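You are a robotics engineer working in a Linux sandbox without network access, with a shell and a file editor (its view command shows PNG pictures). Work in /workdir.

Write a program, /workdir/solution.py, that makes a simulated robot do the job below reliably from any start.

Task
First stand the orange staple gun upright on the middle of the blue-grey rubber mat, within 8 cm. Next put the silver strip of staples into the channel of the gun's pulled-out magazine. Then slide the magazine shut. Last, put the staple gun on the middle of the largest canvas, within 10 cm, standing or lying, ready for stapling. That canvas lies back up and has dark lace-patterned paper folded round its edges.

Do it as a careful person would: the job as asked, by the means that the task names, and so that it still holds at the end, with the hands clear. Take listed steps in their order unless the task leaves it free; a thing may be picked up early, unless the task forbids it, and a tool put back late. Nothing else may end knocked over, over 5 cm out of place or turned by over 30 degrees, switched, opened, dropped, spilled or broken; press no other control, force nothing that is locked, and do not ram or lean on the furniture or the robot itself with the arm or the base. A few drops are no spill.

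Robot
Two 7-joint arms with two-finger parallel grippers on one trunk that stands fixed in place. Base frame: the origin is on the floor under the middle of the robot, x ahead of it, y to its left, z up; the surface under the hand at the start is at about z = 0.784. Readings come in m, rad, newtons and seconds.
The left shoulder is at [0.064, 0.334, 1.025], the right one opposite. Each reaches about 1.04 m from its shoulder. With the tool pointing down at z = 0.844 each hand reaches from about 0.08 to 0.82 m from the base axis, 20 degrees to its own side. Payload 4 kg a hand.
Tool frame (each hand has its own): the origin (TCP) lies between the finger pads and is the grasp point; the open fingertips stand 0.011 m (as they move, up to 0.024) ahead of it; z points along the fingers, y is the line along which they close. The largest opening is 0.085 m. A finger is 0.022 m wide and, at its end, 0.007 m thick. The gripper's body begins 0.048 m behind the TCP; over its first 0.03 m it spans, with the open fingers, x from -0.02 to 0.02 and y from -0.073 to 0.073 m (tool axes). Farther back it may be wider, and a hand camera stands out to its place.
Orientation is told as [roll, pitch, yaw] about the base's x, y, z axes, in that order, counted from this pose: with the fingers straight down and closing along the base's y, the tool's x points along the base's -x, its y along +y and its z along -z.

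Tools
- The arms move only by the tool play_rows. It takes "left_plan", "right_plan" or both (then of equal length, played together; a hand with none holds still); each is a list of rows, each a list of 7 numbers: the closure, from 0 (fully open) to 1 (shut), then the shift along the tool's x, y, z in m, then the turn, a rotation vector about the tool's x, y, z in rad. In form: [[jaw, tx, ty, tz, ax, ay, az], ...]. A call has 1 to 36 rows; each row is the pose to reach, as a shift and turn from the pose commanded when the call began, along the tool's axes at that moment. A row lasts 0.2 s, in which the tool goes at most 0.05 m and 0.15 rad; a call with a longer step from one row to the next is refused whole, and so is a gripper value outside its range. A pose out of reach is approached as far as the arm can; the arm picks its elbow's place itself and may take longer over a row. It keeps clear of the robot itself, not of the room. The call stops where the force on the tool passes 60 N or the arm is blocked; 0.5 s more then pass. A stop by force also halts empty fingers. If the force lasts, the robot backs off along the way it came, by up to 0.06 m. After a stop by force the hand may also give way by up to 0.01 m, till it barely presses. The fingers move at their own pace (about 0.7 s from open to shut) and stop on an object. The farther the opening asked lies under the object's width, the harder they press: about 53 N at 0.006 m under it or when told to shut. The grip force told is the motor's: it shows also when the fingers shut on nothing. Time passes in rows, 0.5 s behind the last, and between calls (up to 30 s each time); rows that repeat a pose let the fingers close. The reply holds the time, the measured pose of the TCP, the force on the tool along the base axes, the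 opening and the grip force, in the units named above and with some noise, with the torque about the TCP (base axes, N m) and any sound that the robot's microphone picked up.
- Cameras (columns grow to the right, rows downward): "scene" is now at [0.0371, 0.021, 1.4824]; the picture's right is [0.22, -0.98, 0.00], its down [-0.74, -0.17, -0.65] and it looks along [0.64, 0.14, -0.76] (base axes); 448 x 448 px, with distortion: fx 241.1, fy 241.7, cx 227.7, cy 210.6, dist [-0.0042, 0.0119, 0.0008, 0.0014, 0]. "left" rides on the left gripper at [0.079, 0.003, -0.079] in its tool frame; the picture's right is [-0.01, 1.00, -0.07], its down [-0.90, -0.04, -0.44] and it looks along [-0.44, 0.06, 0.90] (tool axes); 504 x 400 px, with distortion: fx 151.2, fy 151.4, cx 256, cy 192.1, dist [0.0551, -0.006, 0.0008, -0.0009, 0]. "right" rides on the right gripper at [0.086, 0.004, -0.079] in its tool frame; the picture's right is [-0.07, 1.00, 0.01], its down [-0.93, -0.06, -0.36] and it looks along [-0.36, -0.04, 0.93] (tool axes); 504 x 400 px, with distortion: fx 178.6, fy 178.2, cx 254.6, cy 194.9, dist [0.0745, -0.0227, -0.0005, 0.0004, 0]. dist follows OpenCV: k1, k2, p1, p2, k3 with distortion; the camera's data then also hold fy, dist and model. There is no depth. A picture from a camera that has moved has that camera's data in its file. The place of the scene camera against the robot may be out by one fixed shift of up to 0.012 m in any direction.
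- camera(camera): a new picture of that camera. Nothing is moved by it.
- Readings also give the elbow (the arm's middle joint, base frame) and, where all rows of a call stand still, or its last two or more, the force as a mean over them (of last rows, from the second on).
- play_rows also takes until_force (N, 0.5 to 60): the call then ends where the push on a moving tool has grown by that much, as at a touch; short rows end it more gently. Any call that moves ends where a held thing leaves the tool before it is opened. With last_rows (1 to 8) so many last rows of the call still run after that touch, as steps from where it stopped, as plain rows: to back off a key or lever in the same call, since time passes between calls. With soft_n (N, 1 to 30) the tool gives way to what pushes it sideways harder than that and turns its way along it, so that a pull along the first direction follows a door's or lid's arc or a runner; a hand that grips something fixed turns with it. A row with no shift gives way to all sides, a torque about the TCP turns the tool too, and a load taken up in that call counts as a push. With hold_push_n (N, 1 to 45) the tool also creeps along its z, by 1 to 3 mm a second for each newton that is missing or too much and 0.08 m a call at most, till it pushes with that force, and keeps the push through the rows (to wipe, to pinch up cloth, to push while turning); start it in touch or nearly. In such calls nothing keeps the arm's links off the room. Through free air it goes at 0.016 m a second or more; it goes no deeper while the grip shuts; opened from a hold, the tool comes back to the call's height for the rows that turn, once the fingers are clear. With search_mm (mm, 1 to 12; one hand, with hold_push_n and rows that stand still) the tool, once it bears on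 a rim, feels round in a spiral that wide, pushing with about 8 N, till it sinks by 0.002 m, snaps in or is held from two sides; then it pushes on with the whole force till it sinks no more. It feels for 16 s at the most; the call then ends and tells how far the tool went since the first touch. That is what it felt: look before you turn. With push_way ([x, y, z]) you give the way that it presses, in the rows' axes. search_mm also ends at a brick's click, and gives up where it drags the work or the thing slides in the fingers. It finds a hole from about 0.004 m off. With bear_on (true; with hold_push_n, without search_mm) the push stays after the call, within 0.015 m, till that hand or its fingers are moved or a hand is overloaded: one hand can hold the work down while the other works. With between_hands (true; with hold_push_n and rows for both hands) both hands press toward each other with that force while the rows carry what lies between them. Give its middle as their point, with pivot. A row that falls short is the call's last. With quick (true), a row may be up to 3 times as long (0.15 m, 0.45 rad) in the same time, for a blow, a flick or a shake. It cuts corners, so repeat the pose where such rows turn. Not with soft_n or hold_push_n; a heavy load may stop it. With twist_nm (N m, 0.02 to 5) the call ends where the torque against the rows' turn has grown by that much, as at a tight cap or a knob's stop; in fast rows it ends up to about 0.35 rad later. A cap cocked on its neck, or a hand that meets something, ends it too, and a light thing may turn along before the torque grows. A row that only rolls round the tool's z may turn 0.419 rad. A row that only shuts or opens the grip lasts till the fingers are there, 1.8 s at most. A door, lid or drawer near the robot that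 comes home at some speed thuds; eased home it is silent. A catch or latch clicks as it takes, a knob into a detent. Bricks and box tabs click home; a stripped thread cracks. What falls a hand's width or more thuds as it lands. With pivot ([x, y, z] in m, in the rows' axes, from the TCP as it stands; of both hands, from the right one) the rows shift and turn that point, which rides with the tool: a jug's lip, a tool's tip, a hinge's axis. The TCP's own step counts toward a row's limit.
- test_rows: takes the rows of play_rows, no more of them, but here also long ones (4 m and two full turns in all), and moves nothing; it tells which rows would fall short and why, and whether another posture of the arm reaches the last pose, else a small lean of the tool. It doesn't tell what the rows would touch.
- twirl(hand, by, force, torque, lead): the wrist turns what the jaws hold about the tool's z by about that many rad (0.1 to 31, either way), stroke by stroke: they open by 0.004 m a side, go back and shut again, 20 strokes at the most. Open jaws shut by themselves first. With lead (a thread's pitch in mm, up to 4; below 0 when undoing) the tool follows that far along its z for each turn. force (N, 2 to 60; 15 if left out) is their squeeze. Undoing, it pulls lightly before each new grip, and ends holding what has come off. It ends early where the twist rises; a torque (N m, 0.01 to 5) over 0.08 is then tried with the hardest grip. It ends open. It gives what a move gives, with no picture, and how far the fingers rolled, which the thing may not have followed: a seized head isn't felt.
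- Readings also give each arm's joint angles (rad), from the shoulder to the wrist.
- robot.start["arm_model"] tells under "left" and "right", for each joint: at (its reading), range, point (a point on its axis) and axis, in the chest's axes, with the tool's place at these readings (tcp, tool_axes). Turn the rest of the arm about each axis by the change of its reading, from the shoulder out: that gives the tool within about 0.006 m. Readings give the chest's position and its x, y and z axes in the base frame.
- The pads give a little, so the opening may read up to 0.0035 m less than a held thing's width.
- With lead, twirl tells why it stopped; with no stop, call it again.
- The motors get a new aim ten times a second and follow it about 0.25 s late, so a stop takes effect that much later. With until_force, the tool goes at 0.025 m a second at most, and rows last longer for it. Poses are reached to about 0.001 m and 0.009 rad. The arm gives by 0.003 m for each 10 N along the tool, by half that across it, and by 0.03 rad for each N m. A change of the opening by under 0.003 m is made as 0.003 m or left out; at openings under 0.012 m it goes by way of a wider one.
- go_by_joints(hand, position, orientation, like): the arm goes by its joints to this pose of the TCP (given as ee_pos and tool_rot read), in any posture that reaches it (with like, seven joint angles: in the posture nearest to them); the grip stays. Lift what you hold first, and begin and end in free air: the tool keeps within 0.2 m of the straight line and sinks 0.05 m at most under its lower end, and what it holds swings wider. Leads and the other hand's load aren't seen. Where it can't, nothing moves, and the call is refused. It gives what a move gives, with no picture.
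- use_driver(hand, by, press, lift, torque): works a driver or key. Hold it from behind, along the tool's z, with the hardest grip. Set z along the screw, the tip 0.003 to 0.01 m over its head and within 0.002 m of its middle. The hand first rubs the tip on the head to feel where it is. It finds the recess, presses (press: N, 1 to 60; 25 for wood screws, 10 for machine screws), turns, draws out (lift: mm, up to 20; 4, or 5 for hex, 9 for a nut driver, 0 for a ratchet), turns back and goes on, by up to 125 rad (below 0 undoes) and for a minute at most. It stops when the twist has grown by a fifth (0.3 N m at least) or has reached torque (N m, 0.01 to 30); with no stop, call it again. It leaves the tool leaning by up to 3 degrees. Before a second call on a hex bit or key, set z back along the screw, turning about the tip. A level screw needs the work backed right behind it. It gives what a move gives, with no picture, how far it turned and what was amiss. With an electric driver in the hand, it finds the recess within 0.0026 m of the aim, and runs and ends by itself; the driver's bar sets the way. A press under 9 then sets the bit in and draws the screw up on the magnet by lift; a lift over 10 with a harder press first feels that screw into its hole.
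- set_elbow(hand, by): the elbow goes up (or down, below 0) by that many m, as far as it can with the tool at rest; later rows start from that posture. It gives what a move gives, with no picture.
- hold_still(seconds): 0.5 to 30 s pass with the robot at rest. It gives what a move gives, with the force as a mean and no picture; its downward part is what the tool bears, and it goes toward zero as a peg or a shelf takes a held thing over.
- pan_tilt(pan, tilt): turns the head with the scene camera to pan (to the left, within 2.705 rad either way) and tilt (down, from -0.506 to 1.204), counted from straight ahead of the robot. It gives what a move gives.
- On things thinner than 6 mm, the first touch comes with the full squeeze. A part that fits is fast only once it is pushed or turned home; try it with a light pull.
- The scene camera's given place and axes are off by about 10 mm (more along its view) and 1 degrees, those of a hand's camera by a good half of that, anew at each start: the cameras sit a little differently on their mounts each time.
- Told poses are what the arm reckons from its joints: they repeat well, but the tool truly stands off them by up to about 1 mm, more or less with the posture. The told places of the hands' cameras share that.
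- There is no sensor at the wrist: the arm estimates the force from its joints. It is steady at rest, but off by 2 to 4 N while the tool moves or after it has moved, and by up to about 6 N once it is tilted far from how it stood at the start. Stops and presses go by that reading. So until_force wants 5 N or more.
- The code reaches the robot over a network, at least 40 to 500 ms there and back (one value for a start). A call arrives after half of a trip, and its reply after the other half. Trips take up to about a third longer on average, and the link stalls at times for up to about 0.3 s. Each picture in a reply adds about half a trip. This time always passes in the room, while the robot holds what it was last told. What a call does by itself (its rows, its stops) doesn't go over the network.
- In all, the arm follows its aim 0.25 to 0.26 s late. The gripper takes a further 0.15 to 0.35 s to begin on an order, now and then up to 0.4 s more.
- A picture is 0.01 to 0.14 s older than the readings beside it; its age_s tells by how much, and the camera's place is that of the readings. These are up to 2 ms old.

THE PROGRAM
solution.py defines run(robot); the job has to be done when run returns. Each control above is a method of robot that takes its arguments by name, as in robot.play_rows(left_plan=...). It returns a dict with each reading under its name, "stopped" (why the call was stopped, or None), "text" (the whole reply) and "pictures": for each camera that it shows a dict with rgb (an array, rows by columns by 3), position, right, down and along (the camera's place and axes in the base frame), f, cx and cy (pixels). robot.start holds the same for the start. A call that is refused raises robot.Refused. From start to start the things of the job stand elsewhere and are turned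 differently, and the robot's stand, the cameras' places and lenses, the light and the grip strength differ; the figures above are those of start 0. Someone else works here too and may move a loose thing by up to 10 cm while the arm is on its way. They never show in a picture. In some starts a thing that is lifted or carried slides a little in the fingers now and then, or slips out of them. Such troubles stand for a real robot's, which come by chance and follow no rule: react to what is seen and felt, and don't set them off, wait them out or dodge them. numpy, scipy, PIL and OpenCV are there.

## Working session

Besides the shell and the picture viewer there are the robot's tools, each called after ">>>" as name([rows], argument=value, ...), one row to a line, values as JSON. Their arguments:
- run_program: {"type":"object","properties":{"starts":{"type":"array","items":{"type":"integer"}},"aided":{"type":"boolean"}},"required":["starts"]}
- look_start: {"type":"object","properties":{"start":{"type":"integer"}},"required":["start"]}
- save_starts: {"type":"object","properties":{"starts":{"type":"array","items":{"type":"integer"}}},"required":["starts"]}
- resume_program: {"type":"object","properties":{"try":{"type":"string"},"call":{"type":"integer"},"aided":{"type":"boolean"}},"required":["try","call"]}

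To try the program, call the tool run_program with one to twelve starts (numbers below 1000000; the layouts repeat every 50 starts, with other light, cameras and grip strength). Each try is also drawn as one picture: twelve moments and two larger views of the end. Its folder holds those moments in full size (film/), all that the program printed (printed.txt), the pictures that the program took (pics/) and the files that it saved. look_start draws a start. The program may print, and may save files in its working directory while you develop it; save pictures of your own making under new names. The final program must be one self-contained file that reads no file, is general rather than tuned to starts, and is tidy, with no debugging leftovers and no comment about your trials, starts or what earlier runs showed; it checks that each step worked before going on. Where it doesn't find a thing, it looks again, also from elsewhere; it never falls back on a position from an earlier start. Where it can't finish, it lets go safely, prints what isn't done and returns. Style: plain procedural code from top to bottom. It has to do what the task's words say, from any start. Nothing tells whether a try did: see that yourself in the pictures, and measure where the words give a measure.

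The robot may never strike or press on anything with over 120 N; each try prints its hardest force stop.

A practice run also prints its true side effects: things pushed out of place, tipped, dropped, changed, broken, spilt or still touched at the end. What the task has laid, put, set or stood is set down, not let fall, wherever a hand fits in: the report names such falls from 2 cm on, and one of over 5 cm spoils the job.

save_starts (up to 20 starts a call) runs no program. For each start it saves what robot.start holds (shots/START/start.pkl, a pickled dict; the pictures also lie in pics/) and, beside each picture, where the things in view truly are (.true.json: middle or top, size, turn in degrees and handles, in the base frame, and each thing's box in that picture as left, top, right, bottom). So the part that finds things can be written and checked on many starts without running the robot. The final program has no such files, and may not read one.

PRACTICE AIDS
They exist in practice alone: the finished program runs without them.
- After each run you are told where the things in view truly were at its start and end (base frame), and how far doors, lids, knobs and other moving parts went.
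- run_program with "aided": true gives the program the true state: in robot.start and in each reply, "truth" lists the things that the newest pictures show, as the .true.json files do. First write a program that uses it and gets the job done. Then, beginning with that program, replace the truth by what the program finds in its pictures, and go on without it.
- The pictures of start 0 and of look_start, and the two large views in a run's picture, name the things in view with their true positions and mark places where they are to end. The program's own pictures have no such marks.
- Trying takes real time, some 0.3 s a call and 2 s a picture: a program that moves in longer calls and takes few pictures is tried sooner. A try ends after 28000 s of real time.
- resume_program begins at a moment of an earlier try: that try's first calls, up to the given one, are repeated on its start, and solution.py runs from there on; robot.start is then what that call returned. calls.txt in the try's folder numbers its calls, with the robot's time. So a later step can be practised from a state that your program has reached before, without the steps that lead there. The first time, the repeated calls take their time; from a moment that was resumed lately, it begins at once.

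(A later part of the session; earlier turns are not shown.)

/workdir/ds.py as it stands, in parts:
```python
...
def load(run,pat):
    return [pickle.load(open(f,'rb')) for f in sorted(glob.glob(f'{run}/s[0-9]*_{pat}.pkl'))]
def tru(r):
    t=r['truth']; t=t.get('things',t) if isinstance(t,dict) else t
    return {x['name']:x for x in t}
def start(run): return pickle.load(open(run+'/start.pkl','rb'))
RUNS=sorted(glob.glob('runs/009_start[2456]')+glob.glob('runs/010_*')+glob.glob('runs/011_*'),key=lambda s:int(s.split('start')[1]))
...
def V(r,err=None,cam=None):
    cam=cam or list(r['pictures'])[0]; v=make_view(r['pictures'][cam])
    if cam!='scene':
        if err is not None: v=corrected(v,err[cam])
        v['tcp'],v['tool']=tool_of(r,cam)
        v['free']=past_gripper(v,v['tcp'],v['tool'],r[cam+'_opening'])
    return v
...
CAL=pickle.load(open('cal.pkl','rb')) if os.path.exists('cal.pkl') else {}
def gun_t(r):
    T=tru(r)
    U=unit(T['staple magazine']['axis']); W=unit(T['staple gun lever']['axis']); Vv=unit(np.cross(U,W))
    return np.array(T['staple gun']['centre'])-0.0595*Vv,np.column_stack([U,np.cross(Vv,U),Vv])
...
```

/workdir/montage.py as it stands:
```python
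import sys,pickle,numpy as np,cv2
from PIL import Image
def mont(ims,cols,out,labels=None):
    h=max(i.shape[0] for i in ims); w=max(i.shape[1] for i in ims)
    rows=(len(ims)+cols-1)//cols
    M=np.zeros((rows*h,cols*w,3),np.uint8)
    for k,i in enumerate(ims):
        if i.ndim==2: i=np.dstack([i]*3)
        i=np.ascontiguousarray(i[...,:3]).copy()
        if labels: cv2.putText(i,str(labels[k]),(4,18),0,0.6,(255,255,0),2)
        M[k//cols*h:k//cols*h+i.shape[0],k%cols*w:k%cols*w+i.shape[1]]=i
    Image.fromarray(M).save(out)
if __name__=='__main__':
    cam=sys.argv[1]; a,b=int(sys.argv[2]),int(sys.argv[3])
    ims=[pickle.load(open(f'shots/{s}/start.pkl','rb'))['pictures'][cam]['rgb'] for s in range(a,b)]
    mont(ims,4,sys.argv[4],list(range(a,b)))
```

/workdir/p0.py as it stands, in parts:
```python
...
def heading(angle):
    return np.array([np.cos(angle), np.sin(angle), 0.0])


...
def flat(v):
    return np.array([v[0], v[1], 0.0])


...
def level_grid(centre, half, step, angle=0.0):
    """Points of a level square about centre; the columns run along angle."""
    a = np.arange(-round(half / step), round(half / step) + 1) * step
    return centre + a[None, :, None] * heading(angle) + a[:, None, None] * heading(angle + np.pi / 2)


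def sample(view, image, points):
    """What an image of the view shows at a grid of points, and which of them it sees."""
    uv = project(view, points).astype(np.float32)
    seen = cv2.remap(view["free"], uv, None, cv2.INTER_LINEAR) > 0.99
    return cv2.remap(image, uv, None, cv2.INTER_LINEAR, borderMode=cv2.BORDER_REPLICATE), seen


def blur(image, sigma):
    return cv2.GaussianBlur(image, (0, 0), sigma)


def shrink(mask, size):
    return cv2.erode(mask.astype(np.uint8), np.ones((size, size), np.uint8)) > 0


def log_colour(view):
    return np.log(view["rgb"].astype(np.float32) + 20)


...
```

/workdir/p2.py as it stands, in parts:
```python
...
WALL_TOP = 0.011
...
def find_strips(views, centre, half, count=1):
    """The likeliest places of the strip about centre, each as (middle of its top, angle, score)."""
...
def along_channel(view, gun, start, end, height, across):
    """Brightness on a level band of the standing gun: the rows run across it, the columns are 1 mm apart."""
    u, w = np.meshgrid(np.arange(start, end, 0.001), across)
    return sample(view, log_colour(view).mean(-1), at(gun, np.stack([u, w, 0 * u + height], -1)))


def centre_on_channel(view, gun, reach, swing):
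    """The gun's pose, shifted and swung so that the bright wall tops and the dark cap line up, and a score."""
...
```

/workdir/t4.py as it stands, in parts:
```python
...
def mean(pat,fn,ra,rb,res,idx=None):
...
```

View /workdir/v/a.png

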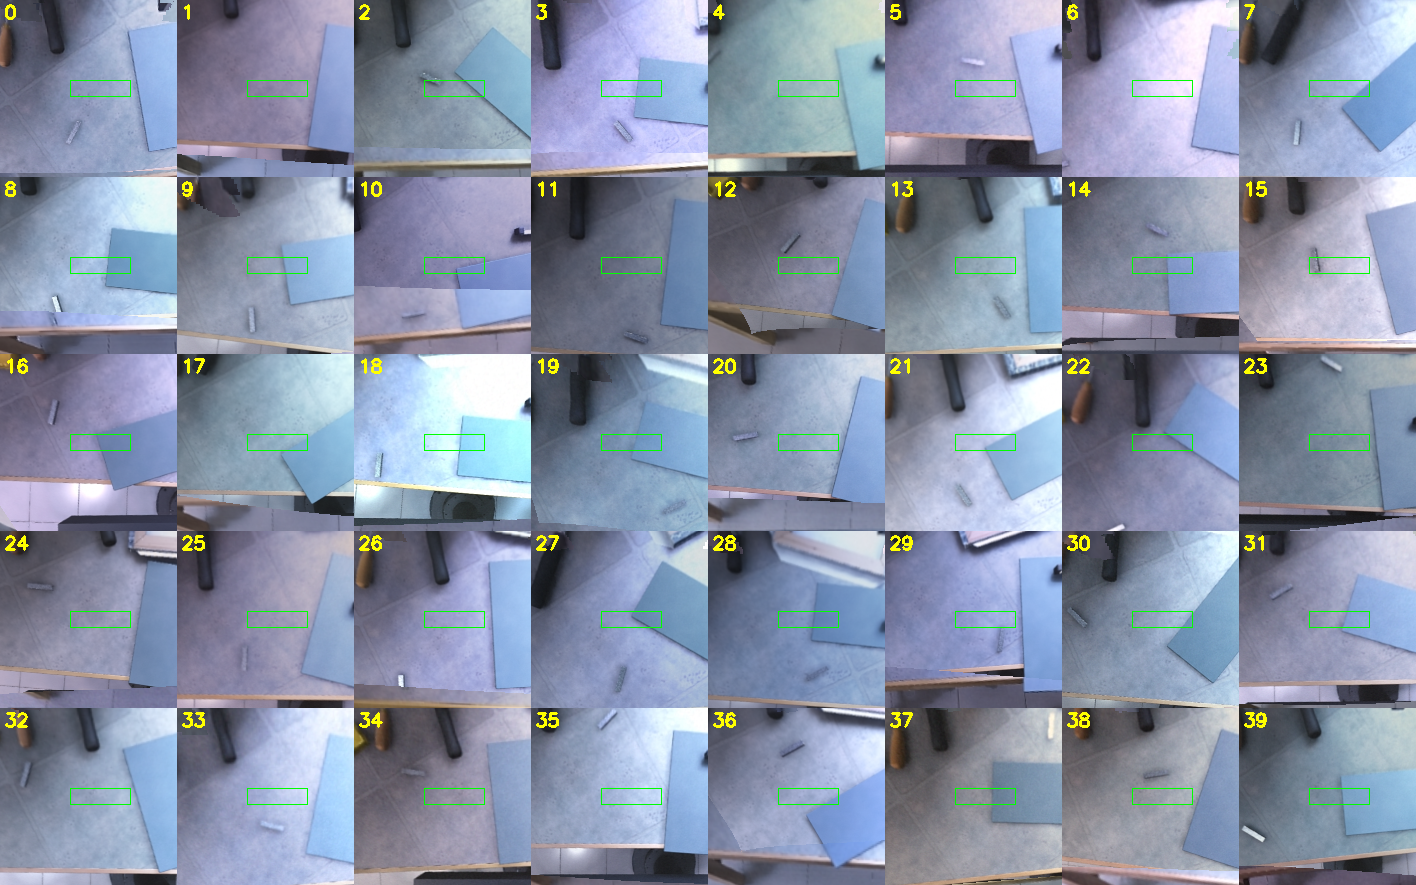

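```bash
cd /workdir && cat >> p2.py <<'EOF'


def speckle_in_channel(view, gun):
    """How speckled the channel's middle is from wall to wall: staples are, its bare floor is not."""
    grey, _ = along_channel(view, gun, 0.118, 0.184, WALL_TOP, np.arange(-0.004, 0.0041, 0.0005))
    fine = gaussian_filter(grey, (1, 0.5)) - gaussian_filter(grey, (1, 2.5))
    return min(np.median(np.abs(half)) for half in np.array_split(fine, 2))


def find_clutter(views, centre):
    """Points about centre where the views show something that is unlike the table top."""
    grid = level_grid(centre, 0.3, 0.005)
    votes, count = 0, 0
    for view in views:
        colour, seen = sample(view, blur(log_colour(view), 1.5), grid)
        if seen.any():
            change = colour - np.median(colour[seen], 0)
            votes = votes + (seen & ((change.mean(-1) < -0.6) | (np.ptp(change, axis=-1) > 0.6)))
            count = count + seen
    return grid[shrink(votes > 0.6 * count, 2)]
EOF
cat > t22.py <<'EOF'
from ds import *
def ang(a,b,m): return (np.degrees(a)-b+m/2)%m-m/2
ims=[]
for run in RUNS:
    o=run[14:]; z=CAL[run]['leftz']; T=tru(start(run))
    Vs=[V(r,CAL[run]) for r in load(run,'L')]; c=flat(T['iron rest']['top'])+0.15*Y+z*Z
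    P=find_clutter(Vs,c); grid=level_grid(c,0.3,0.0025)
    A=[sample(v,v['rgb'],grid) for v in Vs]; im=(sum(a*s[...,None].astype(float) for a,s in A)/(sum(s[...,None].astype(float) for a,s in A)+1e-6)).astype(np.uint8)
    for p in P: im[int(round((p[1]-c[1])/0.0025))+120,int(round((p[0]-c[0])/0.0025))+120]=(255,255,0)
    ims.append(im[::-1])
    for pat in ('strip1','strip2'):
      for r in load(run,pat)[-1:]:
        m=tru(r).get('strip of staples',T['strip of staples']); F=find_strips([V(r,CAL[run])],flat(m['centre'])+(z+.008)*Z,0.03,2); p,a,s=F[0]
        d=heading(np.radians(m['yaw']+90)); e=(p-m['centre'])*1000
        o+=' |%5.1f %5.1f %3.0f %.2f/%5.2f'%(e@d,e@np.cross(Z,d),ang(a,m['yaw']+90,180),s,F[1][2])
    if load(run,'gunL2'):
      for pat in ('gunL2','ch4'):
        r=load(run,pat)[0]; v=V(r,CAL[run]); g,s=centre_on_channel(v,gun_t(r),0.01,0.02)
        o+='  %s %.4f'%(pat,speckle_in_channel(v,g))
    print(o)
mont(ims,6,'v/a.png',[r[14:] for r in RUNS])
EOF
python3 t22.py; python3 -c "
from ds import *
print(start(RUNS[0])['arm_model']['left']['range'])"
```

```text
1 |  0.0   0.8   0 1.15/ 0.22 | -6.4   0.2   0 1.15/ 0.14  gunL2 0.0016  ch4 0.0152
2 | -0.3   0.7  -2 0.89/ 0.23 |  0.0   0.0  -2 1.00/ 0.15
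3 | -4.0   0.3  -1 1.08/ 0.19 | -1.1  -0.1   1 1.44/ 0.25  gunL2 0.0036  ch4 0.0248
4 | -0.5  -0.6  -1 1.14/ 0.35 | -0.5  -0.6  -1 1.57/ 0.15
5 |  0.8   0.1  -1 0.87/ 0.16 |  0.0   0.0  -1 1.14/ 0.20
6 |  0.0   0.0   0 1.06/ 0.29 |  0.0   0.0   0 1.02/ 0.29
7 |  0.0   0.0   3 0.57/ 0.22 | -4.0  -0.3  -1 0.64/ 0.23  gunL2 0.0032  ch4 0.0179
8 | -0.8   0.2  -1 1.05/ 0.18 | -1.8  -0.3  -1 1.44/ 0.11  gunL2 0.0015  ch4 0.0205
9 |  0.0   0.0   0 0.96/ 0.11 | -0.8   0.1   0 1.07/ 0.13  gunL2 0.0017  ch4 0.0147
10 | -4.1  -0.2   1 1.17/ 0.27 | -6.4   0.2   1 1.23/ 0.46  gunL2 0.0019  ch4 0.0201
11
12 |  0.0   0.0  -1 1.62/ 0.35 |  0.0   0.0   1 1.20/ 0.45  gunL2 0.0018  ch4 0.0213
13 | -1.1  -0.2  -1 1.14/ 0.33 |  0.0   0.0  -1 1.18/ 0.35  gunL2 0.0029  ch4 0.0151
14 | -0.4  -1.1  -2 1.07/ 0.19 | -1.1  -1.4   0 1.16/ 0.18  gunL2 0.0047  ch4 0.0228
15 | -0.1  -0.8   0 0.97/ 0.10 |  0.6  -0.9   0 1.19/ 0.10  gunL2 0.0028  ch4 0.0042
16 |  1.0  -0.6  -1 1.40/ 0.33 |  1.0  -0.6  -1 1.40/ 0.24  gunL2 0.0019  ch4 0.0262
17 | -0.1  -0.8   0 1.26/ 0.46 |  0.7  -0.9   0 1.41/ 0.37  gunL2 0.0021  ch4 0.0218
18 | -1.6  -0.1  -1 1.25/ 0.22 | -1.7   0.7   1 1.30/ 0.17  gunL2 0.0027  ch4 0.0246
19 |  0.0   0.0  -1 1.53/ 0.29 |  0.4   0.7  -1 1.42/ 0.31  gunL2 0.0030  ch4 0.0196
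20 | -0.5   1.7   0 1.45/ 0.18 | -4.6   1.6  -2 1.07/ 0.29  gunL2 0.0023  ch4 0.0241
21 | -0.7   0.4   0 1.32/ 0.30 | -1.8   0.2   0 1.24/ 0.27  gunL2 0.0014  ch4 0.0206
22 |  1.8   0.0  -1 1.11/ 0.21 |  1.8   0.0   1 1.00/ 0.09  gunL2 0.0021  ch4 0.0177
[[-3.05433, 3.05433], [-2.19911, 2.19911], [-3.05433, 3.05433], [0.03491, 2.53073], [-3.05433, 3.05433], [-2.04204, 2.04204], [-3.05433, 3.05433]]
```

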